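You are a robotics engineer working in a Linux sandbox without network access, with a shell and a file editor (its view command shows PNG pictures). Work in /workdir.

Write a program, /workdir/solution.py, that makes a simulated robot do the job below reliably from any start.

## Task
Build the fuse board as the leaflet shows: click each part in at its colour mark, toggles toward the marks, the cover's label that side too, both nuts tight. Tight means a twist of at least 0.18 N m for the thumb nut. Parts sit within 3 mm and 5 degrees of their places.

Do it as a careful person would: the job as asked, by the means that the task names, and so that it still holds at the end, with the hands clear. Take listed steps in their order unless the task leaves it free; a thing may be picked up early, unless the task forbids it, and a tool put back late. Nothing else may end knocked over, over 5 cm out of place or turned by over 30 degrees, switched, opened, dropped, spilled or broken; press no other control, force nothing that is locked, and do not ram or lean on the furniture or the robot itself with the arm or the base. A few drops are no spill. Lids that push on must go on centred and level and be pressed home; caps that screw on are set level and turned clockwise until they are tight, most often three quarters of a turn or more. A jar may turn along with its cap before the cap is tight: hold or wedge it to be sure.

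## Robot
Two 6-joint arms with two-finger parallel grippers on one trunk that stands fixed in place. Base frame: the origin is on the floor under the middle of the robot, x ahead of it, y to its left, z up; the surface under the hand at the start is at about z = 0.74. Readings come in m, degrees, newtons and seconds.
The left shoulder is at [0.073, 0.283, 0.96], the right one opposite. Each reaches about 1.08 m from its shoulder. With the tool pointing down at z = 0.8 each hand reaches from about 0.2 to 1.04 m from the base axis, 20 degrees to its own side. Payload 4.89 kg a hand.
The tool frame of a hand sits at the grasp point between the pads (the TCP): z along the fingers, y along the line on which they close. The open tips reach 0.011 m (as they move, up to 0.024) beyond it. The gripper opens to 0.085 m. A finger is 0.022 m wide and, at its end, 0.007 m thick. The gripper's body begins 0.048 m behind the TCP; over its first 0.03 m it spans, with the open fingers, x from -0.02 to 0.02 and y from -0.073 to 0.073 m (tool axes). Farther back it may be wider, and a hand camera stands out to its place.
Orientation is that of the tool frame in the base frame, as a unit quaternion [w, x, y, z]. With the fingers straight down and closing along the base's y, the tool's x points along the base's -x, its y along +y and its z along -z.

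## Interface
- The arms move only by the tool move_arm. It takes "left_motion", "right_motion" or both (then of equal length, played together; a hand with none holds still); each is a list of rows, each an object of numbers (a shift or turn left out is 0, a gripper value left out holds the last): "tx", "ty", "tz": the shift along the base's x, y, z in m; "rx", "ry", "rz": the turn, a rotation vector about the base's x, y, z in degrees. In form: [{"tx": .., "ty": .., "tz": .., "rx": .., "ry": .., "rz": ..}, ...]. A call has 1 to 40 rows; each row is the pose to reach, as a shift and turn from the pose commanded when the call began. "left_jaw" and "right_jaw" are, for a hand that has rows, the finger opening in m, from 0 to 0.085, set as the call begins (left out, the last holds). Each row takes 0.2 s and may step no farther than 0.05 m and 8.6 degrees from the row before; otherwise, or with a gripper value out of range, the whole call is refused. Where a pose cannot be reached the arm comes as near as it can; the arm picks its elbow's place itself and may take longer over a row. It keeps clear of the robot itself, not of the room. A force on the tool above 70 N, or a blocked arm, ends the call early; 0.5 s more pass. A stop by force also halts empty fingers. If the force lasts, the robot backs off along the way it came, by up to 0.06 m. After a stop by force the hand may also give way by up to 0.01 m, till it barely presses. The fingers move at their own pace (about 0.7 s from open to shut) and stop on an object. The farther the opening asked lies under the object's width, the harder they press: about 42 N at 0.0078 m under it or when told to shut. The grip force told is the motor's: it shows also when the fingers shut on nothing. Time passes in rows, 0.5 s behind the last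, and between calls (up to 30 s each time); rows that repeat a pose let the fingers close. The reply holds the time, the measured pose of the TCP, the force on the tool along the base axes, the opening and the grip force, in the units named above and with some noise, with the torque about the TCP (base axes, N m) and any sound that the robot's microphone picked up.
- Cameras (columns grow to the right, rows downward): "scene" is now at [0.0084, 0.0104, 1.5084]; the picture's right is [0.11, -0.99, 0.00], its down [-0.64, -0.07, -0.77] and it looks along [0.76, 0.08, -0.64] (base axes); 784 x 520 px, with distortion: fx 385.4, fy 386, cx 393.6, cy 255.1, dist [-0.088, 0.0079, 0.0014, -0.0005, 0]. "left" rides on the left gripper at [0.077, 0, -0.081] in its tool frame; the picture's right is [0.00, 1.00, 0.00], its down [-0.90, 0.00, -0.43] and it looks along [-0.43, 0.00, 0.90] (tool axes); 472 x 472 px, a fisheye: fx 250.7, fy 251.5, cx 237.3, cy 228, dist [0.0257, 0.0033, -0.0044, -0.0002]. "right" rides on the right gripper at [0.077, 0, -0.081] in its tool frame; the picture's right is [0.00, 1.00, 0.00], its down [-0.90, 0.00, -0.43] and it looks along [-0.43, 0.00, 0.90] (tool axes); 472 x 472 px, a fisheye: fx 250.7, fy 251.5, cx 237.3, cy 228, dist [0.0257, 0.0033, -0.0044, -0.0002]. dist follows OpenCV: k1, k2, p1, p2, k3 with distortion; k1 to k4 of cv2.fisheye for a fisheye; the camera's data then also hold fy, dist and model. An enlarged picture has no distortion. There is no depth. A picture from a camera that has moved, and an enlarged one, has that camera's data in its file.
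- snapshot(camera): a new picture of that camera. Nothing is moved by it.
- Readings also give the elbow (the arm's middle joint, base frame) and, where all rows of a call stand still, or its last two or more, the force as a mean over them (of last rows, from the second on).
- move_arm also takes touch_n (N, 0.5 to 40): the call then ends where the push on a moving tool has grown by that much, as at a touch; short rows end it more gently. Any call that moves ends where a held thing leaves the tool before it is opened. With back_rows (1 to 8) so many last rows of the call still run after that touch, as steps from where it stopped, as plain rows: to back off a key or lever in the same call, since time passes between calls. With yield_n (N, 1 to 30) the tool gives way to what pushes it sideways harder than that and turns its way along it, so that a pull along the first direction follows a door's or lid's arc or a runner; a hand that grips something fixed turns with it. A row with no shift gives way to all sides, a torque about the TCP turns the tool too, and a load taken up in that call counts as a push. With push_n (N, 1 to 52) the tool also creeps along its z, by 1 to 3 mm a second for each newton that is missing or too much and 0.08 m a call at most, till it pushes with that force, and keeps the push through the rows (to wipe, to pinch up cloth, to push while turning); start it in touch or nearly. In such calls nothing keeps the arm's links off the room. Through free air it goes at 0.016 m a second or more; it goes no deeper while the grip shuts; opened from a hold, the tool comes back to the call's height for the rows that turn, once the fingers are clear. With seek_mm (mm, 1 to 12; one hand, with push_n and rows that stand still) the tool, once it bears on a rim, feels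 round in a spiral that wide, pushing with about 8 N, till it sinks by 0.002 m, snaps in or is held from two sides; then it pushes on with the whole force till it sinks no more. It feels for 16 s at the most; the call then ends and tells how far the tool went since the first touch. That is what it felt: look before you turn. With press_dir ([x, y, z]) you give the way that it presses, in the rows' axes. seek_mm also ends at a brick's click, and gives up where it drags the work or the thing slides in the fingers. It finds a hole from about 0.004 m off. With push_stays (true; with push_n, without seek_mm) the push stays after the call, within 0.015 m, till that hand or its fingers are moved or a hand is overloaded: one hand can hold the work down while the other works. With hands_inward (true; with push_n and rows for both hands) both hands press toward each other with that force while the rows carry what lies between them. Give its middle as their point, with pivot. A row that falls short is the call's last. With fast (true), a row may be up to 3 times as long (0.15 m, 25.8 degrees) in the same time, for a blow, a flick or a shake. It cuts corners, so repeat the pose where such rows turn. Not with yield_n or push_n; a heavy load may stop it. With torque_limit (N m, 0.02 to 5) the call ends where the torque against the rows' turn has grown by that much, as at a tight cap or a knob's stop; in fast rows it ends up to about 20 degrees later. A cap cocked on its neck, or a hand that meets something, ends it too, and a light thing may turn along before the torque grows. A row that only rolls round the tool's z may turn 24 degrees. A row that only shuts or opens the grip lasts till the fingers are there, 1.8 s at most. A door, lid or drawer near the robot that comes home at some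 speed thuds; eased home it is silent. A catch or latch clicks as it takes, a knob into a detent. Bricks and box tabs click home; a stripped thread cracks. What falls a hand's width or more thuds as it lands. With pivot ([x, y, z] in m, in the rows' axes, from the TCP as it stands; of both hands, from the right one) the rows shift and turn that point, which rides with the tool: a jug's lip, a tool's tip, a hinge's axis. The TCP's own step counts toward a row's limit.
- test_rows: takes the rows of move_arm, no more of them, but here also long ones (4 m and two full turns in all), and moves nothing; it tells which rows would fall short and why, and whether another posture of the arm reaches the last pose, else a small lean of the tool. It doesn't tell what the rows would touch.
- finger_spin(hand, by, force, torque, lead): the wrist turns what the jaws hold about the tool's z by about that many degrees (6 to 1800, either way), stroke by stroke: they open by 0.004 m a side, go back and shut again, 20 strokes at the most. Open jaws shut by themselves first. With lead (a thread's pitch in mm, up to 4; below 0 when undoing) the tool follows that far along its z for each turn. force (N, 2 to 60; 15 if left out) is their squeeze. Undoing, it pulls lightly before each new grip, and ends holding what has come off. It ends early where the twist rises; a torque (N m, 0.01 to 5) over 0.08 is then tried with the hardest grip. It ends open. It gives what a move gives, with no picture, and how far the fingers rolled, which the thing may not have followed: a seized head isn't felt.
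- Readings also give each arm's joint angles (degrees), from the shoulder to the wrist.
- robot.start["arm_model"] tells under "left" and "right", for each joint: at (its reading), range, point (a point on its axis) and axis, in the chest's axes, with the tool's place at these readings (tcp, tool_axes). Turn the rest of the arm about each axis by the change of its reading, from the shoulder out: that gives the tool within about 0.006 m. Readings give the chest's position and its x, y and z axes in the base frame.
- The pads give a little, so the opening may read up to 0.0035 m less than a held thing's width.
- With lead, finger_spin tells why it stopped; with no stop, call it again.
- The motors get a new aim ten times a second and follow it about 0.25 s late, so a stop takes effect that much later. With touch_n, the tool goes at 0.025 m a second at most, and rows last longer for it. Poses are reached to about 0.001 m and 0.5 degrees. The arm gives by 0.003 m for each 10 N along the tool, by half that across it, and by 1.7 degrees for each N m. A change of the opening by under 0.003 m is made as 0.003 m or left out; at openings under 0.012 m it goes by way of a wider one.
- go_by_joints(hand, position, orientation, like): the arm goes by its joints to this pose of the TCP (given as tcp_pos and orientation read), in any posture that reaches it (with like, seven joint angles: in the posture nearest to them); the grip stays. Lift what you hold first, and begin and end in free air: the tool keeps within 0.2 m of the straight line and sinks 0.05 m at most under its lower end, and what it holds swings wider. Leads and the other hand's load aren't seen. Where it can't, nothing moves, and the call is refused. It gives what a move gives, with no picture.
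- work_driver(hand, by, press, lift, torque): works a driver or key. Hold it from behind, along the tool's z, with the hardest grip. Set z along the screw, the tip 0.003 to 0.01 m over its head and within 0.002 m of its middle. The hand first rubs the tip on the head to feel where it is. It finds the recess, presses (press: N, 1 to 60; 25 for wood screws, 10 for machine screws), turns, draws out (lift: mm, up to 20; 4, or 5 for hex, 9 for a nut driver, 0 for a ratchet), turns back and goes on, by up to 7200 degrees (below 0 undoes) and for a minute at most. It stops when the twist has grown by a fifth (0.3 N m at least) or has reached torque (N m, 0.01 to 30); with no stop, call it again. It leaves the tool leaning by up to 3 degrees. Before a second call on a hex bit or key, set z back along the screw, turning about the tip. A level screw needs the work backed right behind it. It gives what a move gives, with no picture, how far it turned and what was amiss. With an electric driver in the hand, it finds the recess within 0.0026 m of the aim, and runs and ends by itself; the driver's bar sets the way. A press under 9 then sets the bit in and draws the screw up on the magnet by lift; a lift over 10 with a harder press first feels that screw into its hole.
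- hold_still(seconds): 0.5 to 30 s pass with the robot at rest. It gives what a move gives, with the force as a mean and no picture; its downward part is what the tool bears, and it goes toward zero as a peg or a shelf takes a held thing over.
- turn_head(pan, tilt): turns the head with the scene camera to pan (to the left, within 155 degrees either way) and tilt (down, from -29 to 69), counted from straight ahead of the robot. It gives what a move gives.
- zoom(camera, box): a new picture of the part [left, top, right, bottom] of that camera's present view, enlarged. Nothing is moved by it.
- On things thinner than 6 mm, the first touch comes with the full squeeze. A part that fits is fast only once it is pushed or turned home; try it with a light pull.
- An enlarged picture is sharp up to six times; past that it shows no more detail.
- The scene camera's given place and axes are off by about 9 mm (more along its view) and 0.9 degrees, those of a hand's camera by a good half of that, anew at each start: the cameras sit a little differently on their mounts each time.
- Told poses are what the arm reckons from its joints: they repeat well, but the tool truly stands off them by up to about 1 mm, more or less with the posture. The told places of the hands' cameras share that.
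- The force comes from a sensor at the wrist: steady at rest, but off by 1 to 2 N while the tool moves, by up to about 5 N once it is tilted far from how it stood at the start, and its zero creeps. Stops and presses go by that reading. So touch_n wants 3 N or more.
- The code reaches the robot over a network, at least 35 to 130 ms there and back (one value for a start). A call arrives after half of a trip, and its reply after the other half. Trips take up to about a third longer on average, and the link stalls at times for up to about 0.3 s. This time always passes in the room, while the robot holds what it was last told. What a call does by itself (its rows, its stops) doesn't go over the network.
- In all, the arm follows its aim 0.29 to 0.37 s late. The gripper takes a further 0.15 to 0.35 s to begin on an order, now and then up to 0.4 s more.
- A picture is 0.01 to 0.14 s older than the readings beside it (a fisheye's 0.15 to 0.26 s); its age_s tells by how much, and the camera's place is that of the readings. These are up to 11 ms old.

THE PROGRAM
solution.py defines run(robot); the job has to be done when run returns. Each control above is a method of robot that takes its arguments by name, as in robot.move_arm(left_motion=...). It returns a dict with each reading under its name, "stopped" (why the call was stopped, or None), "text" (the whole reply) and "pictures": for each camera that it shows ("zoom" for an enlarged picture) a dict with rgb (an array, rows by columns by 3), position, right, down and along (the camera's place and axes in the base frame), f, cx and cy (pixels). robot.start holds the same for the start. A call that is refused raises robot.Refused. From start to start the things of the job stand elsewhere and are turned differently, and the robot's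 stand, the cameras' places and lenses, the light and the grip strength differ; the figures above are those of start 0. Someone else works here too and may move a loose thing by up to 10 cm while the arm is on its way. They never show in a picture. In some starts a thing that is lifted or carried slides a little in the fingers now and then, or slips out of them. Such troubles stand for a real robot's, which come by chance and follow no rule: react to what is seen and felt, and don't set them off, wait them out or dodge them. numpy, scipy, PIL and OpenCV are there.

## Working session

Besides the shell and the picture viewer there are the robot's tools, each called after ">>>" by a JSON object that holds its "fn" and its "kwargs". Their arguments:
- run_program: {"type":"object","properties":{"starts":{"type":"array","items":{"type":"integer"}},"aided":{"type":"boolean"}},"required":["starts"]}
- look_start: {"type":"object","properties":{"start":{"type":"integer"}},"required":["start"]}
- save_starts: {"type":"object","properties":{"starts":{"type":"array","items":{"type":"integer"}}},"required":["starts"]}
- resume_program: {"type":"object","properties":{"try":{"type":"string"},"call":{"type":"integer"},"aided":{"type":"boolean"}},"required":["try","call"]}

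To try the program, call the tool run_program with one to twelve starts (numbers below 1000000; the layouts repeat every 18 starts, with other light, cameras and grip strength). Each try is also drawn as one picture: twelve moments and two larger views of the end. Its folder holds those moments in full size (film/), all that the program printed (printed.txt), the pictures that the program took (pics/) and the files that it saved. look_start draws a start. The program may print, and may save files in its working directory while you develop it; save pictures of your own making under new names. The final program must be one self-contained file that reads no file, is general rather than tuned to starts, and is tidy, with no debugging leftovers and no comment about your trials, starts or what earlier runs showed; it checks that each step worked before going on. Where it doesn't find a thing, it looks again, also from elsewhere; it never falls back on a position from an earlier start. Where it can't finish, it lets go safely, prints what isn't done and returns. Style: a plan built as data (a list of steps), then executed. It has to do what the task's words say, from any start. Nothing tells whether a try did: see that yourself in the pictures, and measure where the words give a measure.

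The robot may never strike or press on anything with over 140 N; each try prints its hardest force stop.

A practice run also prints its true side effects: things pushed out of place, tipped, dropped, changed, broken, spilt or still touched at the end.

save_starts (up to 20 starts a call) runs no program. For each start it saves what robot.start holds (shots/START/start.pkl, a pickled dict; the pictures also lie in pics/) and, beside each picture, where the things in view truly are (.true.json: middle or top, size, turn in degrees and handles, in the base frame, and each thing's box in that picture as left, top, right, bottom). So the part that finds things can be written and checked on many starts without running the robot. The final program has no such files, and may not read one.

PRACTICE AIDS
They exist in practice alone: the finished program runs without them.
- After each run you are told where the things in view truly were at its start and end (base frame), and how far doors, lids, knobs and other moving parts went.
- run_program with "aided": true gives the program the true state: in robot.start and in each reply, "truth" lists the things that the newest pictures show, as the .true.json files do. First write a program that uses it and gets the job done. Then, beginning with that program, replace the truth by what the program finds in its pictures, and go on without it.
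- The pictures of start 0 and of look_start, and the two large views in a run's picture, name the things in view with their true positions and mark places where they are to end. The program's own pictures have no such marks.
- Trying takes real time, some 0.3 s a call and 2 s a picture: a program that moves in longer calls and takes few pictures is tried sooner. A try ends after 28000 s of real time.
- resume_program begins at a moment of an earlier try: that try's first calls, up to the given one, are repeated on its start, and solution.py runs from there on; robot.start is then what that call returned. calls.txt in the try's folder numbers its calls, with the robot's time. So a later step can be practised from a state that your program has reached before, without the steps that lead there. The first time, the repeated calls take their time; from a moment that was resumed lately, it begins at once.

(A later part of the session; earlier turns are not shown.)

View /workdir/v/a.jpg

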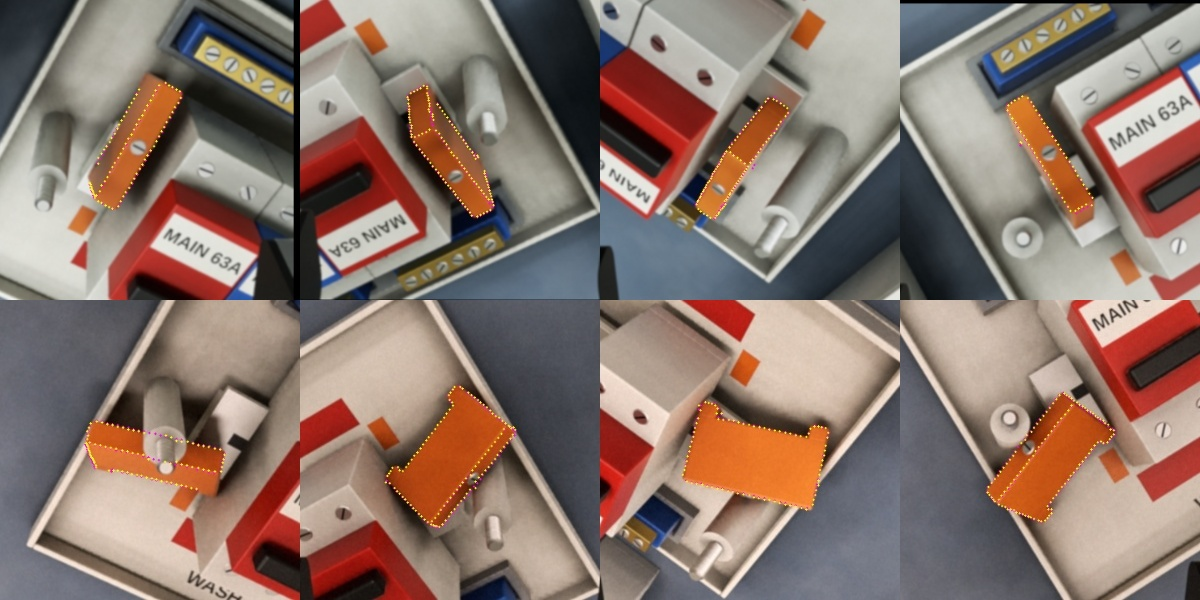

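```bash
cd /workdir && cat src/20_shape.py src/25_parts.py
```

```text
# ---------------------------------------------------------------- shapes

COLOURS = TABLE, WHITE, BLACK, RED, ORANGE, YELLOW, GREEN, BLUE, GREY, HIDDEN, BRASS = range(11)

# How well a colour that is seen (column) bears out the colour that is expected (row).
LIKENESS = np.full((len(COLOURS), len(COLOURS)), -0.6, np.float32)
LIKENESS[:, TABLE] = -1
LIKENESS[:, BLACK] = -0.1
LIKENESS[np.diag_indices(len(COLOURS))] = 1
LIKENESS[GREY, [WHITE, BLACK]] = 0.7
LIKENESS[[WHITE, BLACK], GREY] = 0.7
LIKENESS[[RED, ORANGE, ORANGE, YELLOW], [ORANGE, RED, YELLOW, ORANGE]] = 0.1
LIKENESS[BRASS, [YELLOW, ORANGE, WHITE, GREY, BLACK]] = 1, 1, 0.5, 0.4, 0.3
LIKENESS[:, HIDDEN] = 0

# Points along the edges of a shape. `faces` holds the normals of the two faces that meet there and
# `depths` how far these faces reach. At a `flat` edge the colour changes on the first face, and the
# second normal points away from `colour`.
Edges = namedtuple("Edges", "point way faces depths flat colour rounding")


class Shape:
    """A thing made of coloured boxes, with rectangles and circles on its level faces (all in mm).

    boxes: x0, x1, y0, y1, z0, z1, colour; prints: x0, x1, y0, y1, z, colour;
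    circles: x, y, z, radius, facing (+1 up, -1 down), colour. Of the boxes, only the first `sharp`
    have edges that are worth looking for.
    """

    def __init__(self, boxes, prints=(), circles=(), sharp=None, rounding=0.6, spacing=2.5):
        self.solid = Boxes.from_mm(boxes)
        films = [(*p[:4], p[4], p[4] + 0.05, p[5]) for p in prints]
        self.painted = Boxes.from_mm(list(boxes) + films)
        self.colours = np.array([b[6] for b in list(boxes) + films])
        self.spacing = spacing * MM
        self.hull = self.solid.hull()
        self.middle = self.hull.centre[0]
        self.radius = np.linalg.norm(self.solid.corners() - self.middle, axis=1).max()
        rows = [row for k in range(len(boxes))[:sharp] for row in self._box_edges(k)]
        rows += [row for p in prints for row in self._print_edges(*p)]
        rows += [row for c in circles for row in self._circle_edges(*c)]
        self.edges = Edges(*(np.array(column) for column in zip(*rows)), np.full(len(rows), rounding * MM))

    def holding(self, other, T):
        """This shape with another fixed to it at T."""
        both, e, axes = copy.copy(self), other.edges, T[:3, :3].T
        moved = e._replace(point=apply(T, e.point), way=e.way @ axes, faces=e.faces @ axes)
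        both.edges = Edges(*map(np.concatenate, zip(self.edges, moved)))
        both.solid, both.painted = Boxes.join([self.solid, other.solid.at(T)]), Boxes.join([self.painted, other.painted.at(T)])
        both.colours, both.hull = np.r_[self.colours, other.colours], both.solid.hull()
        return both

    def _along(self, half):
        count = int(np.clip(round(2 * half / self.spacing), 2, 24))
        return (2 * (np.arange(count) + 0.5) / count - 1) * (half - min(0.8 * MM, 0.3 * half))

    def _colour_at(self, point):
        inside = np.nonzero(self.solid.distances(point[None])[:, 0] == 0)[0]
        return self.colours[inside[0]] if len(inside) else None

    def _box_edges(self, k):
        centre, half, colour = self.solid.centre[k], self.solid.half[k], self.colours[k]
        for a, b, c in ((0, 1, 2), (1, 2, 0), (2, 0, 1)):
            for sign_b, sign_c in itertools.product((-1, 1), repeat=2):
                way, n, m = np.eye(3)[a], sign_b * np.eye(3)[b], sign_c * np.eye(3)[c]
                for t in self._along(half[a]):
                    point = centre + t * way + half[b] * n + half[c] * m
                    over_n, over_m = (self._colour_at(point + 0.3 * MM * d) for d in (n - m, m - n))
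                    if over_n is None and over_m is None:
                        yield point, way, (n, m), (2 * half[c], 2 * half[b]), False, colour
                    elif over_n is None and over_m != colour:
                        yield point, way, (n, m), (2 * half[c], 0), True, colour
                    elif over_m is None and over_n != colour:
                        yield point, way, (m, n), (2 * half[b], 0), True, colour

    def _print_edges(self, x0, x1, y0, y1, z, colour):
        centre, half = np.array([x0 + x1, y0 + y1, 2 * z]) * MM / 2, np.array([x1 - x0, y1 - y0]) * MM / 2
        for (a, b), sign in itertools.product(((0, 1), (1, 0)), (-1, 1)):
            way, out = np.eye(3)[a], sign * np.eye(3)[b]
            for t in self._along(half[a]):
                yield centre + t * way + half[b] * out, way, (Z, out), (2 * half[b], 0), True, colour

    @staticmethod
    def _circle_edges(x, y, z, radius, facing, colour):
        for angle in np.linspace(0, 2 * np.pi, 24, endpoint=False):
            out = np.array([np.cos(angle), np.sin(angle), 0])
            yield ((np.array([x, y, z]) + radius * out) * MM, np.cross(Z, out), (facing * Z, out),
                   (radius * MM, 0), True, colour)

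    def skin(self, count, rng):
        """Points strewn over the surface, their normals and colours, and the area that each stands for."""
        half = self.painted.half
        areas = 8 * half.prod(1)[:, None] / half
        box, axis = np.divmod(rng.choice(areas.size, 8 * count, p=areas.ravel() / areas.sum()), 3)
        normals = np.eye(3)[axis] * rng.choice((-1, 1), (len(box), 1))
        points = self.painted.centre[box] + half[box] * np.where(normals, normals, rng.uniform(-1, 1, normals.shape))
        bare = np.nonzero(self.painted.distances(points + 0.02 * MM * normals).min(0) > 0)[0]
        k = bare[:count]
        return points[k], normals[k], self.colours[box[k]], areas.sum() * len(bare) / len(box) / len(k)

    def colours_seen(self, T, eye, rays):
        """The colour that each ray from the eye meets on the thing at T (or -1), and at which multiple."""
        entries = self.painted.at(T).entries(eye, rays)
        return np.where(np.isfinite(entries.min(0)), self.colours[entries.argmin(0)], -1), entries.min(0)


# ---------------------------------------------------------------- the board and its parts
# Board frame: origin on the table under the rail's middle, x along the rail, the marks toward -y, z up.
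# A part's frame has its origin under its middle, and the board's axes once it is in place.

FLOOR, RAIL_TOP, NOTCH, POCKET_Y = 4, 14, 5, 63
STUD_X, POST_TOP, STUD_TOP, COVER_SEAT, COVER_TOP = 127, 55, 70, 14.3, 43
POCKET_MARKS = [(-76, BLUE), (0, BLUE), (76, GREEN)]
RAIL_MARKS = [(-72, 34, RED), (-36, 34, BLUE), (-9, 16, YELLOW), (9, 16, BLACK), (27, 16, BLACK),
              (45, 16, YELLOW), (63, 16, GREEN), (81, 16, GREEN)]
STOP_MARKS = (-95.2, 95.2)


def board_shape():
    rim = [(-145, 145, y, y + 3, FLOOR, 13.7, WHITE) for y in (-85, 82)]
    rim += [(x, x + 3, -82, 82, FLOOR, 13.7, WHITE) for x in (-145, 142)]
    plate = [(-145, 145, -85, 85, 0, FLOOR, WHITE)]
    rail = [(-108, 108, -17.4, 17.4, FLOOR, RAIL_TOP, GREY)]
    holder = [(-110, 110, POCKET_Y + y, POCKET_Y + y + 4.4, FLOOR, 10.5, GREY) for y in (-12, 7.6)]
    holder += [(x0, x1, POCKET_Y - 7.6, POCKET_Y + 7.6, FLOOR, 10.5, GREY)
               for x0, x1 in ((-110, -104.6), (-47.4, -28.6), (28.6, 47.4), (104.6, 110))]
    posts = [(x - r, x + r, -r, r, z0, z1, WHITE) for x in (-STUD_X, STUD_X)
             for r, z0, z1 in ((7, FLOOR, POST_TOP), (3, POST_TOP, STUD_TOP))]
    marks = [(x - w / 2, x + w / 2, -58, -44, FLOOR, colour) for x, w, colour in RAIL_MARKS]
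    marks += [(x - 4, x + 4, -42, -28, FLOOR, ORANGE) for x in STOP_MARKS]
    marks += [(x - 20, x + 20, POCKET_Y - 5, POCKET_Y + 5, FLOOR, colour) for x, colour in POCKET_MARKS]
    slots = [(x - 6, x + 6, -2.6, 2.6, RAIL_TOP, GREY) for x in range(-90, 91, 20)]
    return Shape(rim + plate + rail + holder + posts, marks + slots, sharp=4, rounding=0.3, spacing=4)


def rail_part(width, length, height, colour):
    w, n = width / 2, length / 2
    return [(-w, w, -n, n, NOTCH, height, colour),
            (-w, w, -n, -17.9, 0, NOTCH, colour), (-w, w, 17.9, n, 0, NOTCH, colour)]


def breaker_shape(width, colour):
    w = width / 2
    nose = (-w, w, -22.45, 22.45, 43.6, 62, colour)
    toggle = (3 - w, w - 3, -14.8, -7.2, 62, 69.7, GREY if colour == BLACK else BLACK)
    return Shape(rail_part(width, 80, 43.6, WHITE) + [nose, toggle], [(1 - w, w - 1, 4, 20, 62, WHITE)])


def bar_shape(colour):
    return Shape([(-28, 28, -7, 7, 0, 20, colour), (-25, 25, -4.5, 4.5, 20, 26.8, BRASS)], spacing=2)


def cover_shape():
    plate = [(-145, 145, y0, y1, 0, COVER_TOP, WHITE) for y0, y1 in ((-85, -23), (23, 85))]
    plate += [(x0, x1, -23, 23, 0, COVER_TOP, WHITE) for x0, x1 in ((-145, -90.5), (90.5, 145))]
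    ribs = [(-88, 88, y, y + 6.5, COVER_TOP, 58, GREY) for y in (-36.75, 30.25)]
    holes = [(x, 0, COVER_TOP, 4, 1, BLACK) for x in (-STUD_X, STUD_X)]
    return Shape(plate + ribs, [(-92, 92, -66, -48, COVER_TOP, YELLOW)], holes, rounding=0.4, spacing=5)


def nut_shape():
    body = [(-a, a, -b, b, 0, 16, BLACK) for a, b in ((12, 4), (4, 12), (9, 9))]
    circles = [(0, 0, z, r, facing, colour) for z, facing in ((16, 1), (0, -1))
               for r, colour in ((12.5, BLACK), (5, BRASS), (3.3, BLACK))]
    return Shape(body, circles=circles, sharp=0)


BOARD = board_shape()


class Kind:
    """A kind of part: its shape, its telling colour, the ways it can lie (by what points up) and its grip zones.

    A zone is an axis and a box (mm) whose two faces across that axis can be gripped.
    `alike` are turns that leave the part the same; `nearly` means that half a turn is easily mistaken for none.
    """

    def __init__(self, name, shape, colour, ups, zones, alike=(0,), nearly=False):
        self.name, self.shape, self.colour, self.zones = name, shape, colour, zones
        self.alike = [turn(Z, angle) for angle in alike]
        self.readings = [turn(Z, angle) for angle in ((0, 180) if nearly else (0,))]
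        self.rests = [self._rest(np.array(up)) for up in ups]

    def _rest(self, up):
        T = turn(X, 90 - 90 * up[2]) if up[2] else turn(np.cross(up, Z), 90)
        return shift(*-apply(T, self.shape.middle)[:2], -self.shape.solid.at(T).lowest()) @ T


def breaker_kind(name, width, colour):
    w = width / 2
    zones = [(Y, (-w, w, -22.45, 22.45, 43.6, 62)), (X, (-w, w, -25, 25, NOTCH, 43.6)),
             (Z, (-w, w, -6, 17.9, NOTCH, 62)), (Y, (-w, w, -40, 40, 0, 43.6)),
             (Z, (-w, w, 22.45, 40, 0, 43.6)), (Z, (-w, w, -40, -22.45, 0, 43.6))]
    return Kind(name, breaker_shape(width, colour), colour, [Z, X, -X, Y, -Y], zones, nearly=True)


def bar_kind(name, colour):
    zones = [(X, (-28, 28, -7, 7, 0, 20)), (Y, (-20, 20, -7, 7, 0, 20)), (Z, (-20, 20, -4.5, 4.5, 0, 26.8))]
    return Kind(name, bar_shape(colour), colour, [Z, Y, X, -Z], zones, (0, 180))


def end_stop_kind():
    zones = [(Y, (-4.7, 4.7, -25, 25, 0, 30.9)), (X, (-4.7, 4.7, -20, 20, NOTCH, 30.9)),
             (Z, (-4.7, 4.7, -17.9, 17.9, NOTCH, 30.9))]
    return Kind("end stop", Shape(rail_part(9.4, 50, 30.9, ORANGE), spacing=2), ORANGE, [Z, X, Y, -Z], zones, (0, 180))


MAIN_SWITCH = breaker_kind("main switch", 35.4, RED)
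TRIP_SWITCH = breaker_kind("trip switch", 35.4, BLUE)
YELLOW_BREAKER = breaker_kind("yellow breaker", 17.4, YELLOW)
BLACK_BREAKER = breaker_kind("black breaker", 17.4, BLACK)
GREEN_BREAKER = breaker_kind("green breaker", 17.4, GREEN)
NEUTRAL_BAR = bar_kind("neutral bar", BLUE)
EARTH_BAR = bar_kind("earth bar", GREEN)
END_STOP = end_stop_kind()
COVER = Kind("cover", cover_shape(), YELLOW, [Z], [(Y, (-14, 14, -36.75, 36.75, COVER_TOP, 58))])
NUT = Kind("thumb nut", nut_shape(), BLACK, [Z, X], [(Y, (-3, 3, -12.5, 12.5, 0, 16))], range(0, 360, 30))
KINDS = [COVER, MAIN_SWITCH, TRIP_SWITCH, YELLOW_BREAKER, GREEN_BREAKER, BLACK_BREAKER, NEUTRAL_BAR, EARTH_BAR,
         END_STOP, NUT]
```

```bash
cd /workdir && cat src/30_vision.py src/40_arm.py
```

```text
# ---------------------------------------------------------------- pictures

NO_PICTURE = (255, 0, 255)          # fills what no picture shows


def colour_labels(rgb):
    """One of COLOURS for each pixel of a picture that is scaled so that lit white is 1."""
    hue, saturation, value = cv2.split(cv2.cvtColor(np.ascontiguousarray(rgb, np.float32), cv2.COLOR_RGB2HSV))
    labels = np.where(value > 0.58, WHITE, GREY).astype(np.uint8)
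    cool = (hue > 190) & (hue < 250)
    labels[cool & (saturation > 0.13)] = TABLE
    labels[(value < 0.1) | ((value < 0.24) & (labels != TABLE))] = BLACK
    strong = (saturation > 0.36) & (saturation * value > np.maximum(0.05, 0.18 - 0.18 * saturation))
    for low, high, colour in ((0, 11, RED), (335, 360, RED), (11, 34, ORANGE), (34, 70, YELLOW), (80, 175, GREEN)):
        labels[strong & (hue >= low) & (hue <= high)] = colour
    labels[cool & (saturation > 0.44) & (saturation * value > 0.25 - 0.2 * saturation)] = BLUE
    labels[strong & (abs(hue - 300) < 20)] = HIDDEN
    return labels


class Camera:
    """What is learnt of a camera: how it truly sits on its mount, and how it renders white."""

    def __init__(self):
        self.mount = np.eye(4)
        self.white = None


class View:
    """An enlarged (pinhole) picture. `blinds` are boxes known to hide what lies behind them."""

    def __init__(self, picture, camera, blinds=None):
        self.rgb = cv2.GaussianBlur(np.asarray(picture["rgb"], np.float32), (0, 0), 0.8)
        self.told, self.camera = told_camera_pose(picture), camera
        self.f, self.centre = picture["f"], np.array([picture["cx"], picture["cy"]]) - 0.4
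        self.size = np.array(self.rgb.shape[1::-1])
        self.blinds = Boxes.join([]) if blinds is None else blinds

    def behind(self, boxes):
        """The same view with more blinds."""
        view = copy.copy(self)
        view.blinds = Boxes.join([self.blinds, boxes])
        return view

    @property
    def T(self):
        return self.told @ self.camera.mount

    @property
    def eye(self):
        return self.T[:3, 3]

    def project(self, points):
        local = apply(inv(self.T), points)
        return self.centre + self.f * local[..., :2] / np.maximum(local[..., 2:], 1e-4)

    def shows(self, points, border=1.0):
        """Which points (n, 3) lie in the picture and before the blinds."""
        pixels = self.project(points)
        shown = ((pixels >= border) & (pixels <= self.size - 1 - border)).all(1)
        shown[shown] = self.blinds.nearest(self.eye, points[shown] - self.eye) > 1
        return shown

    def sample(self, pixels):
        """Colours at a grid (n, m, 2) of pixels, scaled so that lit white is 1."""
        pixels = pixels.astype(np.float32)
        rgb = cv2.remap(self.rgb, pixels[..., 0], pixels[..., 1], cv2.INTER_LINEAR, borderValue=NO_PICTURE)
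        return rgb / self.camera.white

    def labels(self, points):
        """The colours seen at a grid (n, m, 3) of points."""
        return colour_labels(self.sample(self.project(points)))


def stitch(tiles):
    """One picture from enlarged pictures that a camera took without moving."""
    f = np.median([tile["f"] for tile in tiles])
    low = np.min([-np.array([t["cx"], t["cy"]]) / t["f"] for t in tiles], 0)
    high = np.max([(np.shape(t["rgb"])[1::-1] - np.array([t["cx"], t["cy"]])) / t["f"] for t in tiles], 0)
    size, centre = np.int32((high - low) * f), -low * f
    rgb = np.full((size[1], size[0], 3), NO_PICTURE, np.uint8)
    for tile in sorted(tiles, key=lambda t: t["f"]):
        scale = f / tile["f"]
        offset = centre - 0.4 - scale * (np.array([tile["cx"], tile["cy"]]) - 0.4)
        cv2.warpAffine(np.ascontiguousarray(tile["rgb"], np.uint8), np.c_[scale * np.eye(2), offset], rgb.shape[1::-1],
                       rgb, cv2.INTER_LINEAR, cv2.BORDER_TRANSPARENT)
    return dict(tiles[0], rgb=rgb, f=f, cx=centre[0], cy=centre[1])


def raw_pixels(lens, points):
    """Where points (in a camera's frame) lie in its plain, distorted picture."""
    angle = np.arctan2(np.linalg.norm(points[:, :2], axis=1), points[:, 2])
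    k = lens["dist"]
    if len(k) == 4:
        radius = angle * np.polyval([k[3], k[2], k[1], k[0], 1], angle ** 2)
    else:
        radius = np.tan(angle) * np.polyval([k[4], k[1], k[0], 1], np.tan(angle) ** 2)
    return unit(points[:, :2]) * radius[:, None] * lens["f"] + (lens["cx"], lens["cy"])


def told_camera_pose(picture):
    u, _, vt = np.linalg.svd(np.array([picture[k] for k in ("right", "down", "along")], float).T)
    return pose(picture["position"], u @ vt)


# ---------------------------------------------------------------- fitting a shape to the edges in pictures

# Edge points (in the thing's frame), the pixels where they were found, the picture's normals there,
# their weights (per pixel of miss, in metres) and how many points were looked for.
Matches = namedtuple("Matches", "view point pixel normal weight index sought")


def match_edges(shape, T, view, span):
    """Look for the visible edges of the thing at T, up to `span` metres to either side."""
    e, eye = shape.edges, apply(inv(T), view.eye)
    distance = np.linalg.norm(eye - e.point, axis=1)
    sight = (eye - e.point) / distance[:, None]
    facing = dots(e.faces, sight[:, None])
    scale = view.f / apply(inv(view.T) @ T, shape.middle)[2]
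    reach = float(np.clip(span * scale, 2, 30))
    wide = (facing * e.depths * scale > 1.2 * reach + 1) & (facing > 0.1)
    crease = ~e.flat & (facing > 0).all(1)
    usable = np.where(e.flat, facing[:, 0] > 0.25, wide.any(1)) & (abs(dots(e.way, sight)) < 0.95)

    # A rounded edge shows its outline a little inside the corner.
    corner = e.faces.sum(1)
    side = unit(np.cross(e.way, sight))
    out = np.where((e.flat | (facing[:, 0] > facing[:, 1]))[:, None], e.faces[:, 1], e.faces[:, 0])
    side *= np.sign(dots(side, out))[:, None]
    bulge = np.where((crease & wide.all(1))[:, None], unit(corner), side)
    point = e.point + np.where(e.flat[:, None], 0, e.rounding[:, None] * (bulge - corner))

    k = np.nonzero(usable)[0]
    probe = e.point[k] + 0.3 * MM * np.where(e.flat[k, None], e.faces[k, 0], corner[k])
    k = k[shape.solid.nearest(eye, probe - eye) > 1]
    k = k[view.shows(apply(T, point[k]), reach + 3)]
    if not len(k):
        return Matches(view, point[k], np.zeros((0, 2)), np.zeros((0, 2)), np.zeros(0), k, k)
    pixel = view.project(apply(T, point[k]))
    along = unit(view.project(apply(T, point[k] + MM * e.way[k])) - pixel)
    normal = along[:, ::-1] * (-1, 1)
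    normal *= np.sign(dots(normal, view.project(apply(T, point[k] + MM * side[k])) - pixel))[:, None]

    steps = np.arange(-reach - 3, reach + 3.01, 0.5)
    line = pixel[:, None] + steps[:, None] * normal[:, None]
    rgb = sum(view.sample(line + o * along[:, None]) for o in (-1.5, 0, 1.5)) / 3
    slope = np.linalg.norm(rgb[:, 7:-5] - rgb[:, 5:-7], axis=2)
    steps = steps[6:-6]
    inside = LIKENESS[e.colour[k, None], colour_labels(rgb)[:, :-12]] > 0
    score = slope * np.where(inside, 1, 0.3) * np.exp(-0.5 * (steps / reach) ** 2)
    score[:, 1:-1] *= (slope[:, 1:-1] >= slope[:, :-2]) & (slope[:, 1:-1] >= slope[:, 2:])
    best = score[:, 1:-1].argmax(1) + 1
    rows = np.arange(len(k))
    near = np.clip(best[:, None] + np.arange(-3, 4), 0, len(steps) - 1)
    peak = np.maximum(slope[rows[:, None], near] - 0.6 * slope[rows, best][:, None], 0) + 1e-9
    pixel = pixel + normal * ((peak * steps[near]).sum(1) / peak.sum(1))[:, None]
    weight = np.where(crease & wide.all(1), 0.5, 1)[k] / scale
    found = score[rows, best] > 0.015
    return Matches(view, point[k][found], pixel[found], normal[found], weight[found], k[found], k)


def misses(m, T):
    """How far (m) the matched edge points of the thing at T lie from where they were found."""
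    return dots(m.view.project(apply(T, m.point)) - m.pixel, m.normal) * m.weight


# How far a thing may lie off a guess: shifts (m) and turns (radians) along three axes.
ON_TABLE = np.array([0.01, 0.01, 0.0005, 0.004, 0.004, 0.2])
IN_FINGERS = np.array([0.002, 0.0005, 0.002, 0.004, 0.03, 0.004])
ANYHOW = np.array([0.01, 0.01, 0.01, 0.2, 0.2, 0.2])
EDGE_NOISE = 0.0005

Fit = namedtuple("Fit", "T support count")


def fit(shape, guess, views, spans, loose, axes=None):
    """Refine a pose on the edges in the views, searching over ever smaller spans (mm).

    `support` is the share of the `count` visible edge points that were found where they belong.
    """
    pivot, x, T = pose(apply(guess, shape.middle), axes), np.zeros(6), guess
    for span in spans:
        found = [match_edges(shape, T, view, span * MM) for view in views]
        for _ in range(4):
            miss = np.concatenate([misses(m, T) for m in found])
            slopes = np.concatenate([miss_slopes(m, T, pivot) for m in found])
            weight = 1 / (1 + (miss / (0.3 * span * MM)) ** 2) / EDGE_NOISE ** 2
            x = x - np.linalg.solve(slopes.T * weight @ slopes + np.diag(loose ** -2),
                                    slopes.T @ (weight * miss) + x / loose ** 2)
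            T = pivot @ twist(x) @ inv(pivot) @ guess
    near = sum((abs(misses(m, T)) < np.maximum(0.8 * m.weight, 0.3 * MM)).sum() for m in found)
    count = sum(len(m.sought) for m in found)
    return Fit(T, near / max(count, 1), count)


def miss_slopes(m, T, pivot):
    """How the misses change with shifts along, and turns about, the axes of `pivot`."""
    points, camera = apply(T, m.point), m.view.T
    local = apply(inv(camera), points)
    across = np.c_[m.normal, -dots(m.normal, local[:, :2]) / local[:, 2]] * (m.view.f * m.weight / local[:, 2])[:, None]
    across = across @ camera[:3, :3].T
    return np.c_[across @ pivot[:3, :3], np.cross(points - pivot[:3, 3], across) @ pivot[:3, :3]]


def calibrate(shape, sightings, guess, loose, noise=EDGE_NOISE):
    """Find the mount of one camera, and the pose of a thing, from pairs of a view and the pose it seems to show."""
    camera, x = sightings[0][0].camera, np.zeros(12)
    spread = np.r_[loose, [0.007] * 3, [0.012] * 3]

    def settle(x):
        camera.mount = twist(x[6:] * spread[6:])
        return guess @ twist(x[:6] * spread[:6])

    def residuals(x):
        T = settle(x)
        miss = np.concatenate([misses(m, T) for m in found])
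        return np.r_[np.sign(miss) * np.sqrt(np.log1p((miss / scale) ** 2)) * scale / noise, x]

    found = [match_edges(shape, T, view, MM) for view, T in sightings]
    for scale in (0.05, 0.5 * MM, 0.3 * MM):
        x = least_squares(residuals, x, max_nfev=12).x
        T = settle(x)
        found = [match_edges(shape, T, view, 1.2 * MM) for view, _ in sightings]
    return fit(shape, T, [view for view, _ in sightings], (1,), loose)


# ---------------------------------------------------------------- finding a shape by its colours

def sight_grid(view, centre, radius, count):
    """Rays from the eye through a square grid round `centre`, and the labels seen along them."""
    ahead = unit(centre - view.eye)
    side = unit(np.cross(ahead, view.T[:3, 1]))
    steps = np.linspace(-radius, radius, count)
    points = centre + steps[:, None, None] * np.cross(ahead, side) + steps[None, :, None] * side
    return (points - view.eye).reshape(-1, 3), view.labels(points)


# How well a thing's colours agree with a picture (-1 to 1), the share of it that is in sight, and
# the pixels' labels where it should show each of its colours.
Agreement = namedtuple("Agreement", "match shown labels")


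def colour_match(shape, T, *views):
    pairs = []
    for view in views:
        rays, labels = sight_grid(view, apply(T, shape.middle), 1.15 * shape.radius, 90)
        expected, depth = shape.colours_seen(T, view.eye, rays)
        body = expected >= 0
        pairs.append((expected[body], np.where(depth[body] < view.blinds.nearest(view.eye, rays[body]), labels.ravel()[body], HIDDEN)))
    expected, labels = np.concatenate(pairs, 1)
    shown = labels != HIDDEN
    return Agreement(LIKENESS[expected, labels].sum() / max(shown.sum(), 1), shown.sum() / max(len(shown), 1),
                     {colour: labels[shown & (expected == colour)] for colour in set(shape.colours)})


Spot = namedtuple("Spot", "worth match T")


def spot(shape, stances, view, place, margin):
    """Find the thing within `margin` of a place on a level surface, in one of some stances.

    A stance is a pose with the thing's middle over the origin. `worth` is the area (m2) that it explains.
    """
    cell = shape.radius / 17
    half, extra = 20, int(np.ceil(margin / cell))
    centre = place + Z * np.mean([apply(T, shape.middle)[2] for T in stances])
    rays, labels = sight_grid(view, centre, (half + extra) * cell, 2 * (half + extra) + 1)
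    labels[(view.blinds.nearest(view.eye, rays) < 1).reshape(labels.shape)] = HIDDEN
    rays = rays.reshape(*labels.shape, 3)
    inner = rays[extra:len(rays) - extra, extra:len(rays) - extra].reshape(-1, 3)
    evidence = {c: LIKENESS[c][labels] for c in set(shape.colours)}
    own = (np.max(list(evidence.values()), 0) > 0.5).astype(np.float32)
    best = Spot(-np.inf, -1, None)
    for stance in stances:
        middle = apply(stance, shape.middle)
        T = shift(*(centre - middle)) @ stance
        expected = shape.colours_seen(T, view.eye, inner)[0].reshape(2 * half + 1, -1)
        body = (expected >= 0).astype(np.float32)
        score = sum(cv2.matchTemplate(e, (expected == c).astype(np.float32), cv2.TM_CCORR) for c, e in evidence.items())
        score -= 0.3 * cv2.matchTemplate(own, cv2.dilate(body, np.ones((5, 5))) - body, cv2.TM_CCORR)
        row, column = np.unravel_index(score.argmax(), score.shape)
        if score[row, column] * cell ** 2 > best.worth:
            ray = rays[row + half, column + half]
            found = view.eye + ray * (place[2] + middle[2] - view.eye[2]) / ray[2]
            best = Spot(score[row, column] * cell ** 2, score[row, column] / body.sum(), shift(*(found - middle)) @ stance)
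    return best


def turned_about(rests, step):
    return [turn(Z, angle) @ rest for rest in rests for angle in np.arange(0, 360, step)]


def stance_of(shape, T, height):
    """The pose T brought over the origin, from a surface at that height."""
    return shift(*-(apply(T, shape.middle) * (1, 1, 0) + height * Z)) @ T


def spot_finely(shape, guess, view, height, margin=0.01):
    """As `spot`, close to a guess on a surface at that height."""
    stances = [turn(Z, angle) @ stance_of(shape, guess, height) for angle in range(-9, 10, 3)]
    return spot(shape, stances, view, np.r_[apply(guess, shape.middle)[:2], height], margin)


class Plan:
    """A view redrawn as seen from above, for things that lie at the height z."""

    def __init__(self, view, low, high, z, cell):
        xs, ys = (np.arange(low[k], high[k], cell) for k in (0, 1))
        self.points = np.stack(np.broadcast_arrays(xs[:, None], ys[None], z), 2)
        self.cell, self.labels = cell, view.labels(self.points)
        for corners in view.blinds.corners().reshape(-1, 8, 3):
            if (apply(inv(view.T), corners)[:, 2] > 0.02).any() and corners[:, 2].min() < view.eye[2] - 0.02:
                drop = np.minimum(corners[:, 2:] - view.eye[2], -0.002)
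                shadow = (view.eye + (corners - view.eye) * (z - view.eye[2]) / drop)[:, :2]
                hull = cv2.convexHull(np.int32(np.clip((shadow - low[:2])[:, ::-1] / cell, -3e4, 3e4)))
                cv2.fillConvexPoly(self.labels, hull, HIDDEN)

    def blobs(self, colour, least):
        """The points of each patch of that colour with at least that area (m2), the largest first."""
        mask = (LIKENESS[colour] > 0.5)[self.labels].astype(np.uint8)
        mask = cv2.morphologyEx(mask, cv2.MORPH_OPEN, np.ones((3, 3)))
        count, index, stats, _ = cv2.connectedComponentsWithStats(mask)
        areas = stats[:, cv2.CC_STAT_AREA] * self.cell ** 2
        return [self.points[index == k] for k in np.argsort(-areas) if k > 0 and areas[k] > least]


# ---------------------------------------------------------------- the arms

DOWN = pose(axes=np.diag([-1.0, 1.0, -1.0]))
HAND_CAMERA = pose((0.077, 0, -0.081), np.array([(0, 1, 0), (-0.9024, 0, -0.4308), (-0.4308, 0, 0.9024)]).T)
WIDEST = 0.085


def tip_reach(opening):
    """How far the finger tips reach beyond the TCP: the fingers swing on links."""
    return np.sqrt(0.05715 ** 2 - (opening / 2 - 0.005) ** 2) - 0.0328


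@functools.lru_cache(256)
def gripper_boxes(opening):
    """The gripper in its tool frame; the first two boxes are the pads."""
    g, tip = opening / 2 / MM, tip_reach(opening) / MM
    finger = [(11, g, g + 7, tip - 37.5, tip), (7, g + 7, g + 13.5, tip - 37.5, tip - 6),
              (15, g, g + 31, tip - 60, tip - 37.5), (19.5, g / 2, g + 12, -84, tip - 55),
              (14, g + 12, max(g + 33, 66), -93, tip - 55)]
    spans = [(-x, x, s * y0, s * y1, z0, z1) for x, y0, y1, z0, z1 in finger for s in (-1, 1)]
    return Boxes.from_mm(spans + [(-20, 20, -42, 42, -100, -48), (-38, 38, -38, 38, -190, -100),
                                  (-53, -28, -19, 19, -118, -81), (35, 97, -17, 17, -125, -75)])


class Arm:
    """Kinematics of one arm, elbow up. Joints: pan, shoulder, elbow and the three of the wrist."""

    def __init__(self, model, chest):
        point, axis = np.array(model["point"]), np.array(model["axis"])
        self.side = np.sign(axis[0][2])
        self.base = point[0] + chest
        self.upper, self.fore = (np.linalg.norm(np.cross(point[b] - point[a], axis[1])) for a, b in ((1, 3), (3, 4)))
        self.aside = (point[5] - point[0]) @ axis[1]
        self.wrist = abs((point[6] - point[5]) @ axis[5])
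        self.tool = abs((np.array(model["tcp"]) - point[5]) @ axis[6])
        self.limits = np.delete(np.array(model["range"]), 2, 0) + (2, -2)
        self.limits[2, 0] = 14          # short of a straight elbow
        self.limits[4] = 25, 155        # and of the wrist's dead points

    def _frames(self, q):
        pan = shift(*self.base) @ turn(Z, self.side * q[0])
        upper = pan @ turn(Y, q[1])
        fore = upper @ shift(z=self.upper) @ turn(Y, q[2])
        wrist = fore @ shift(z=self.fore) @ turn(Y, -q[3])
        tool = (wrist @ shift(self.wrist, self.aside) @ turn(X, -self.side * (q[4] - 90))
                @ turn(Z, -self.side * q[5]) @ DOWN @ shift(z=self.tool))
        return upper, fore, wrist, tool

    def tool_pose(self, q):
        return self._frames(q)[3]

    def solve(self, T, offsets):
        """For the tool at T, shifted by each offset: the joint angles, and the degrees left to their nearest limit."""
        x, y, z = (T[:3, 3] + offsets - self.tool * T[:3, 2] - self.base).T
        radius = np.hypot(x, y)
        pan = np.arctan2(y, x) - np.arcsin(self.aside / np.maximum(radius, abs(self.aside)))
        c, s, axes = np.cos(pan), np.sin(pan), (T @ DOWN)[:3, :3]
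        across = np.outer(axes[1], c) - np.outer(axes[0], s)
        pitch = np.arctan2(axes[0, 2] * c + axes[1, 2] * s, axes[2, 2])
        lean, roll = np.arcsin(np.clip(-across[2], -1, 1)), np.arctan2(across[0], across[1])
        out, up = x * c + y * s - self.wrist * np.cos(pitch), z + self.wrist * np.sin(pitch)
        cosine = np.clip((out ** 2 + up ** 2 - self.upper ** 2 - self.fore ** 2) / (2 * self.upper * self.fore), -1, 1)
        elbow = np.arccos(cosine)
        shoulder = np.arctan2(out, up) - np.arctan2(self.fore * np.sin(elbow), self.upper + self.fore * cosine)
        q = np.degrees([self.side * pan, shoulder, elbow, shoulder + elbow - pitch,
                        np.pi / 2 - self.side * lean, -self.side * roll]).T
        slack = np.minimum(q - self.limits[:, 0], self.limits[:, 1] - q).min(1)
        return q, np.where(radius > abs(self.aside) + 0.1, slack, -1)

    def joints(self, T):
        """The joint angles that put the tool at T, or None."""
        q, slack = self.solve(T, np.zeros((1, 3)))
        return q[0] if slack[0] > 0 else None

    def links(self, q):
        """Boxes round the arm's links, from the wrist inward."""
        upper, fore, wrist, tool = self._frames(q)
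        s, aside = self.side, self.aside / MM
        return Boxes.join([
            Boxes.from_mm([(-40, 40, -40, 40, -self.tool / MM - 58, -190)]).at(tool),
            Boxes.from_mm([(-58, self.wrist / MM, aside - 40, aside + 40, -40, 40),
                           (-42, 42, -50 * s, aside, -42, 42)]).at(wrist),
            Boxes.from_mm([(-45, 45, -38 * s, 52 * s, 0, self.fore / MM)]).at(fore),
            Boxes.from_mm([(-60, 60, 0, 210 * s, -60, self.upper / MM + 60)]).at(upper)])
```

```bash
cd /workdir && cat src/45_rig.py src/50_survey.py
```

```text
# ---------------------------------------------------------------- the robot's readings, pictures and moves

ROW_KEYS, ROW_SHIFT, ROW_TURN = ("tx", "ty", "tz", "rx", "ry", "rz"), 0.048, 8.4


def spaced(start, poses, step=ROW_SHIFT):
    """Rows from `start` along a path of poses, as long as the robot allows them."""
    def length(A, B):
        distance, angle = apart(A, B)
        return max(distance / step, angle / ROW_TURN)

    fine = [start]
    for goal in poses:
        origin, count = fine[-1], int(4 * length(fine[-1], goal)) + 1
        fine += [between(origin, goal, (k + 1) / count) for k in range(count)]
    rows = [start]
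    for here, following in zip(fine, fine[1:]):
        if length(rows[-1], following) > 1:
            rows.append(here)
    return rows[1:] + fine[-1:]


class Rig:
    def __init__(self, robot):
        self.robot, self.state = robot, dict(robot.start)
        self.arms = {hand: Arm(robot.start["arm_model"][hand], np.array(robot.start["chest position"])) for hand in HANDS}
        self.lenses = dict(robot.start["pictures"])
        self.cameras = {name: Camera() for name in self.lenses}
        self.perch = {hand: inv(self.tool(hand)) @ told_camera_pose(self.lenses[hand]) for hand in HANDS}
        self.signs = ""         # what was heard, and why calls were stopped

    def call(self, control, **arguments):
        try:
            reply = getattr(self.robot, control)(**arguments)
        except self.robot.Refused as refusal:
            raise Setback(f"{control} was refused: {refusal}") from refusal
        self.state.update(reply)
        self.signs += f"{reply.get('heard') or ''}{reply.get('stopped') or ''}"
        return reply

    def tool(self, hand):
        w, x, y, z = self.state[hand + "_orientation"]
        return pose(self.state[hand + "_tcp_pos"], Rotation.from_quat([x, y, z, w]).as_matrix())

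    def joints(self, hand):
        return np.delete(self.state[hand + "_joint angles"], 2)

    def opening(self, hand):
        return self.state[hand + "_opening"]

    def force(self, hand):
        return np.array(self.state[hand + "_ft_force"])

    def body(self, hand):
        return Boxes.join([gripper_boxes(self.opening(hand)).at(self.tool(hand)), self.arms[hand].links(self.joints(hand))])

    def follow(self, hand, poses, step=ROW_SHIFT, rest=1, **options):
        """Take the tool along a path and let it rest there for some rows; returns why it was stopped, or None."""
        base = self.tool(hand)
        rows = spaced(base, poses, step)
        rows += rows[-1:] * rest
        while rows:
            batch = list(itertools.takewhile(lambda T: apart(base, T)[1] < 170, rows[:40]))
            motion = [np.r_[T[:3, 3] - base[:3, 3], np.degrees(rotvec(T @ inv(base)))] for T in batch]
            motion = [dict(zip(ROW_KEYS, row.round(5).tolist())) for row in motion]
            stopped = self.call("move_arm", **{hand + "_motion": motion}, **options)["stopped"]
            if stopped:
                return stopped
            base, rows = batch[-1], rows[len(batch):]
        return None

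    def move(self, hand, poses, within=0.002, **options):
        """As `follow`, where anything but arriving is a setback."""
        for way in (poses, poses[-1:], poses[-1:]):
            stopped = self.follow(hand, way, **options)
            distance, angle = apart(self.tool(hand), poses[-1])
            if stopped or distance > 0.02:
                break
            if distance < within and angle < 0.5 + within / MM / 2:
                return
        if stopped or distance > 0.004 or angle > 2.5:
            raise Setback(f"the {hand} hand did not arrive ({stopped or 'out of reach'})")

    def set_jaws(self, hand, opening):
        self.follow(hand, [self.tool(hand)], rest=0, **{hand + "_jaw": float(np.clip(opening, 0, WIDEST))})

    def press(self, hand, force, **options):
        """Push straight down with that force."""
        return self.follow(hand, [self.tool(hand)], rest=8, push_n=force, press_dir=[0, 0, -1], **options)

    def turn_head(self, pan, tilt):
        self.call("turn_head", pan=float(pan), tilt=float(tilt))
        self.lenses["scene"] = self.call("snapshot", camera="scene")["pictures"]["scene"]

    def camera_pose(self, name):
        told = self.tool(name) @ self.perch[name] if name in HANDS else told_camera_pose(self.lenses[name])
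        return told @ self.cameras[name].mount

    def look(self, name, points=None, detail=np.inf):
        """A view of some points (or of all there is), with about `detail` metres to a pixel."""
        lens = self.lenses[name]
        size = np.array(np.shape(lens["rgb"])[1::-1])
        low, high, f = -0.55 * size / lens["f"], 0.55 * size / lens["f"], 0
        if points is not None:
            local = apply(inv(self.camera_pose(name)), points)
            flat = np.clip(local[:, :2] / np.maximum(local[:, 2:], 0.01), low, high)
            low, high = flat.min(0) - 0.02, flat.max(0) + 0.02
            f = min(np.linalg.norm(local.mean(0)) / detail, 5 * lens["f"])
        counts = np.maximum(np.ceil((high - low) * f / size - 0.25), 1).astype(int)
        half = 0.52 * size * ((high - low) / counts / size).max()
        tiles = []
        for index in itertools.product(*map(range, counts)):
            centre = low + (high - low) * (np.array(index) + 0.5) / counts
            grid = np.stack(np.meshgrid(*np.linspace(centre - half, centre + half, 5).T, [1], indexing="ij"), 3)
            u, v = raw_pixels(lens, grid.reshape(-1, 3)).T.reshape(2, 5, 5)
            first = np.clip((u[0].max(), v[:, 0].max()), 0, size - 12)
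            last = np.clip((u[-1].min() + 1, v[:, -1].min() + 1), first + 12, size)
            tiles.append(self.call("zoom", camera=name, box=np.r_[first, last].astype(int).tolist())["pictures"]["zoom"])
        return View(stitch(tiles), self.cameras[name], Boxes.join(self.body(hand) for hand in HANDS))

    def path(self, hand, start, goal, carried, obstacles):
        """A free way between two poses that is nowhere lower than its ends, or None.

        The tool turns as it does when the joints go straight there; `carried` is what rides with it.
        """
        arm = self.arms[hand]
        first, last = arm.solve(start, np.zeros((1, 3)))[0][0], arm.joints(goal)
        if last is None:
            return None
        count = int(max(abs(last - first).max() / 6, apart(start, goal)[0] / 0.03)) + 2
        floor = min(carried.at(T).lowest() for T in (start, goal))
        for hump, pull in ((0, 0), (0.06, 0), (0.03, 0.1), (0.15, 0.1), (0.1, 0.25), (0.3, 0.25)):
            poses = []
            for share in np.arange(1, count) / count:
                T = arm.tool_pose(first + share * (last - first))
                bulge = np.sin(np.pi * share) ** 0.7 * (hump * Z + pull * unit((arm.base - T[:3, 3]) * (1, 1, 0)))
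                for position in (between(start, goal, share)[:3, 3], T[:3, 3]):
                    there = pose(position + bulge, T[:3, :3])
                    there = raised(there, max(0, floor - carried.at(there).lowest()))
                    q = arm.joints(there)
                    if q is not None and Boxes.join([carried.at(there), arm.links(q)]).clears(obstacles):
                        poses.append(there)
                        break
                else:
                    break
            else:
                return poses + [goal]
        return None


# ---------------------------------------------------------------- what stands on the table

def guess_white(view):
    rgb = view.rgb.reshape(-1, 3)
    dimmest = rgb.min(1)
    return np.median(rgb[dimmest >= np.percentile(dimmest, 98.5)], 0)


def board_white(view, board):
    """The colour of the board's floor round its marks."""
    xs = np.arange(-90, 91, 3) * MM
    floor = np.stack(np.broadcast_arrays(xs[None], np.array([[-38], [-34], [-61]]) * MM, FLOOR * MM), 2)
    rgb = (view.sample(view.project(apply(board, floor))) * view.camera.white).reshape(-1, 3)
    return np.median(rgb[rgb.sum(1) >= np.percentile(rgb.sum(1), 60)], 0)


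class Table:
    """The table's top (a frame in its middle, x away from the robot) and the room round it."""

    LEAFLET_WIDTH, LEAFLET_LENGTH, LEAFLET_LEAN = 418, 300, 28

    def __init__(self, view, z):
        patches = Plan(view, (0.1, -1.3), (1.7, 1.3), z, 0.004).blobs(TABLE, 0.2)
        if not patches:
            raise Setback("no table in sight")
        corners = cv2.boxPoints(cv2.minAreaRect(np.float32(patches[0][:, :2])))
        self.T = shift(*corners.mean(0), z) @ turn(Z, (heading(corners[1] - corners[0]) + 45) % 90 - 45)
        self.z, self.half = z, abs(apply(inv(self.T), patches[0])[:, :2]).max(0)
        x, y = self.half / MM
        walls = Boxes.from_mm([(x, x + 300, -y - 300, y + 300, -700, 1500), (-x, x, -y - 400, -y - 120, -700, 1500),
                               (-x, x, y + 120, y + 400, -700, 1500)])
        self.leaflet = self._leaflet(view)
        self.room = Boxes.join([walls.at(self.T), self.leaflet])

    def _leaflet(self, view):
        """The leaflet is found as the outline that has the table's colour outside it and nowhere inside."""
        w, lean = self.LEAFLET_WIDTH / 2, turn(Y, self.LEAFLET_LEAN)
        is_table = colour_labels(view.rgb / view.camera.white) == TABLE

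        def outline(by):
            foot = [(0, y, -by) for y in np.linspace(10 - w, w - 10, 20)]
            sides = [(0, sign * (w + by), up) for sign in (-1, 1) for up in np.linspace(10, 90, 8)]
            return apply(lean, np.array(foot + sides) * MM)

        def count(points, places):
            pixels = np.clip(view.project(apply(self.T, points + places[:, None])).round(), 0, view.size - 1).astype(int)
            return is_table[pixels[..., 1], pixels[..., 0]].sum(1)

        centre, middle, score = np.array([self.half[0] / 2, 0, 0]), 0, 0
        for step, reach, angles in ((12 * MM, (16, 40), range(-20, 21, 4)), (2 * MM, (8, 8), range(-3, 4))):
            places = centre + step * np.array([(i, j, 0) for i in range(-reach[0], reach[0] + 1)
                                               for j in range(-reach[1], reach[1] + 1)])
            band, angles = 1.5 * step / MM + 3, middle + np.array(angles)
            scores = np.array([count(apply(turn(Z, a), outline(band)), places)
                               - 3 * count(apply(turn(Z, a), outline(-band)), places) for a in angles])
            score = scores.max()
            rows, columns = np.nonzero(scores == score)
            middle, centre = np.median(angles[rows]), np.median(places[columns], 0)
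        if score < 12:
            raise Setback("no leaflet in sight")
        sheet = Boxes.from_mm([(0, 100, -w, w, 0, self.LEAFLET_LENGTH)])
        return sheet.at(self.T @ shift(*centre) @ turn(Z, middle) @ lean)

    def inset(self, points):
        """How far inside the table's edges points lie."""
        return (self.half - abs(apply(inv(self.T), points)[..., :2])).min(-1)

    def corners(self):
        return apply(self.T, [(a * self.half[0], b * self.half[1], 0) for a in (-1, 1) for b in (-1, 1)])

    def plan(self, view, above):
        corners = self.corners()
        plan = Plan(view, corners.min(0), corners.max(0), self.z + above, 0.0015)
        plan.labels[self.inset(plan.points) < 0.004] = HIDDEN
        return plan


def find_board(view, table):
    """The board's pose, from its red mark and the rest of its colours."""
    best = None
    bare = copy.copy(view)
    bare.blinds = table.leaflet
    for blob in table.plan(bare, FLOOR * MM).blobs(RED, 150e-6):
        red = np.r_[blob.mean(0)[:2], table.z]
        marks = np.array([(x + d * w / 3, -51, FLOOR) for x, w, _ in RAIL_MARKS for d in (-1, 0, 1)]) * MM
        poses = [shift(*red) @ turn(Z, a) @ shift(-marks[1, 0], -marks[1, 1]) for a in range(0, 360, 2)]
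        seen = view.labels(np.array([apply(T, marks) for T in poses]))
        hits = (LIKENESS[np.repeat([colour for _, _, colour in RAIL_MARKS], 3), seen] > 0.5).sum(1)
        if hits.max() >= 15:
            T = poses[int(np.median(np.nonzero(hits == hits.max())[0]))]
            found = fit(BOARD, T, [view], (6, 4, 3, 2, 1.5), ON_TABLE * (1, 1, 20, 3, 3, 1))
            if best is None or found.support > best.support:
                best = found
    if best is None or best.support < 0.4:
        raise Setback("no board in sight")
    return best.T


class Thing:
    """A part of some kind at the pose T; `askew` if it does not simply rest on the table."""

    def __init__(self, kind, T, askew=False):
        self.kind, self.T, self.askew = kind, T, askew

    @property
    def middle(self):
        return apply(self.T, self.kind.shape.middle)

    @property
    def boxes(self):
        return (self.kind.shape.hull if self.kind is COVER else self.kind.shape.solid).at(self.T)


Sighting = namedtuple("Sighting", "score thing")


def tells(kind, labels):
    """Whether the labels seen where a part should show its telling colour are of that colour, and of no other."""
    others = np.isin(labels, [colour for colour in (RED, GREEN, BLUE) if colour != kind.colour])
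    return len(labels) >= 30 and (LIKENESS[kind.colour, labels] > 0.5).mean() > 0.3 and others.mean() < 0.08


def judge(kind, guess, views, spans, loose=ON_TABLE, least=0.45):
    """Fit a part near a guess, read either way round; it scores up to 1 by its edges and colours."""
    best = Sighting(0, Thing(kind, guess))
    for reading in kind.readings:
        found = fit(kind.shape, guess @ reading, views, spans, loose)
        match, shown, labels = colour_match(kind.shape, found.T, *views)
        score = (found.support + match) / 2
        if found.count >= 20 and min(found.support, match, shown) > least and tells(kind, labels[kind.colour]):
            best = max(best, Sighting(score, Thing(kind, found.T)), key=lambda s: s.score)
    return best


def sightings_at(blob, kind, view, table):
    """What a patch of a part's telling colour may be: that part in its two likeliest rests."""
    place, size = np.r_[blob.mean(0)[:2], table.z], np.ptp(blob[:, :2], axis=0).max()
    if size > 6 * kind.shape.radius or (kind is COVER and size < 0.05):
        return []
    margin = 0.7 * kind.shape.radius + size / 4
    spots = sorted((spot(kind.shape, turned_about([rest], 15), view, place, margin) for rest in kind.rests),
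                   key=lambda s: -s.match)
    spans = (12, 7, 4, 2.5, 1.5) if kind is COVER else (4, 2.5, 1.5)
    return [judge(kind, spot_finely(kind.shape, s.T, view, table.z).T, [view], spans)
            for s in spots[:3] if s.match > max(0.3, spots[0].match - 0.2)]


def find_parts(view, table, wanted, doubt, within):
    """Look on the table for parts of the wanted kinds (a list, with repeats).

    What is known already belongs among the view's blinds. Only what lies `within` so far of the
    point under the camera is looked at. `doubt` tells what to take off the score of a thing.
    """
    wanted, found = list(wanted), []
    for least_score in (0.7, 0.6):
        for kind in [kind for kind in KINDS if kind in wanted]:
            blobs = [blob for blob in table.plan(view, 0.015).blobs(kind.colour, 100e-6)
                     if np.linalg.norm((blob.mean(0) - view.eye)[:2]) < within]
            sightings = [s for blob in blobs[:10] for s in sightings_at(blob, kind, view, table)]
            for score, thing in sorted(sightings, key=lambda s: -s.score):
                alone = thing.boxes.grown(-3 * MM).clears(view.blinds)
                if kind in wanted and score - doubt(thing) > least_score and alone and table.inset(thing.middle) > -0.005:
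                    wanted.remove(kind)
                    found.append(thing)
                    view = view.behind(thing.boxes.grown(MM))
    return found


def find_moved(shape, T, view):
    """The pose of a large thing that stood on the table at T and may have been moved."""
    guess = spot(shape, turned_about([stance_of(shape, T, T[2, 3])], 6), view, T[:3, 3], 0.15).T
    guess = spot_finely(shape, guess, view, T[2, 3]).T
    there = fit(shape, T, [view], (3, 2, 1.5), ON_TABLE)
    elsewhere = fit(shape, guess, [view], (12, 7, 4, 2.5, 1.5), ON_TABLE)
    return (elsewhere if elsewhere.support > there.support + 0.1 else there).T


def find_in_fingers(shape, tool, held, view):
    """The pose of a part in the tool's frame, near `held` or slid between the pads; None if it is not there."""
    def refine(guess):
        found = fit(shape, tool @ guess, [view], (3, 1.8, 1.2, 0.8), IN_FINGERS, tool[:3, :3])
        return found.support + colour_match(shape, found.T, view).match, found

    score, found = refine(held)
    if found.count < 30:
        return held
    if found.support < 0.65:
        pads = shift(z=0.01)
        guesses = [shift(x, 0, z) @ pads @ turn(Y, angle) @ inv(pads) @ held for x in np.arange(-2, 3) * 0.005
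                   for z in np.arange(-1, 4) * 0.005 for angle in (-40, -28, -18, -9, 0, 9, 18, 28, 40)]
        guesses.sort(key=lambda guess: -colour_match(shape, tool @ guess, view).match)
        other, elsewhere = max(map(refine, guesses[:6]), key=lambda pair: pair[0])
        if other > score + 0.15:
            found = elsewhere
    return inv(tool) @ found.T if found.support > 0.4 else None
```

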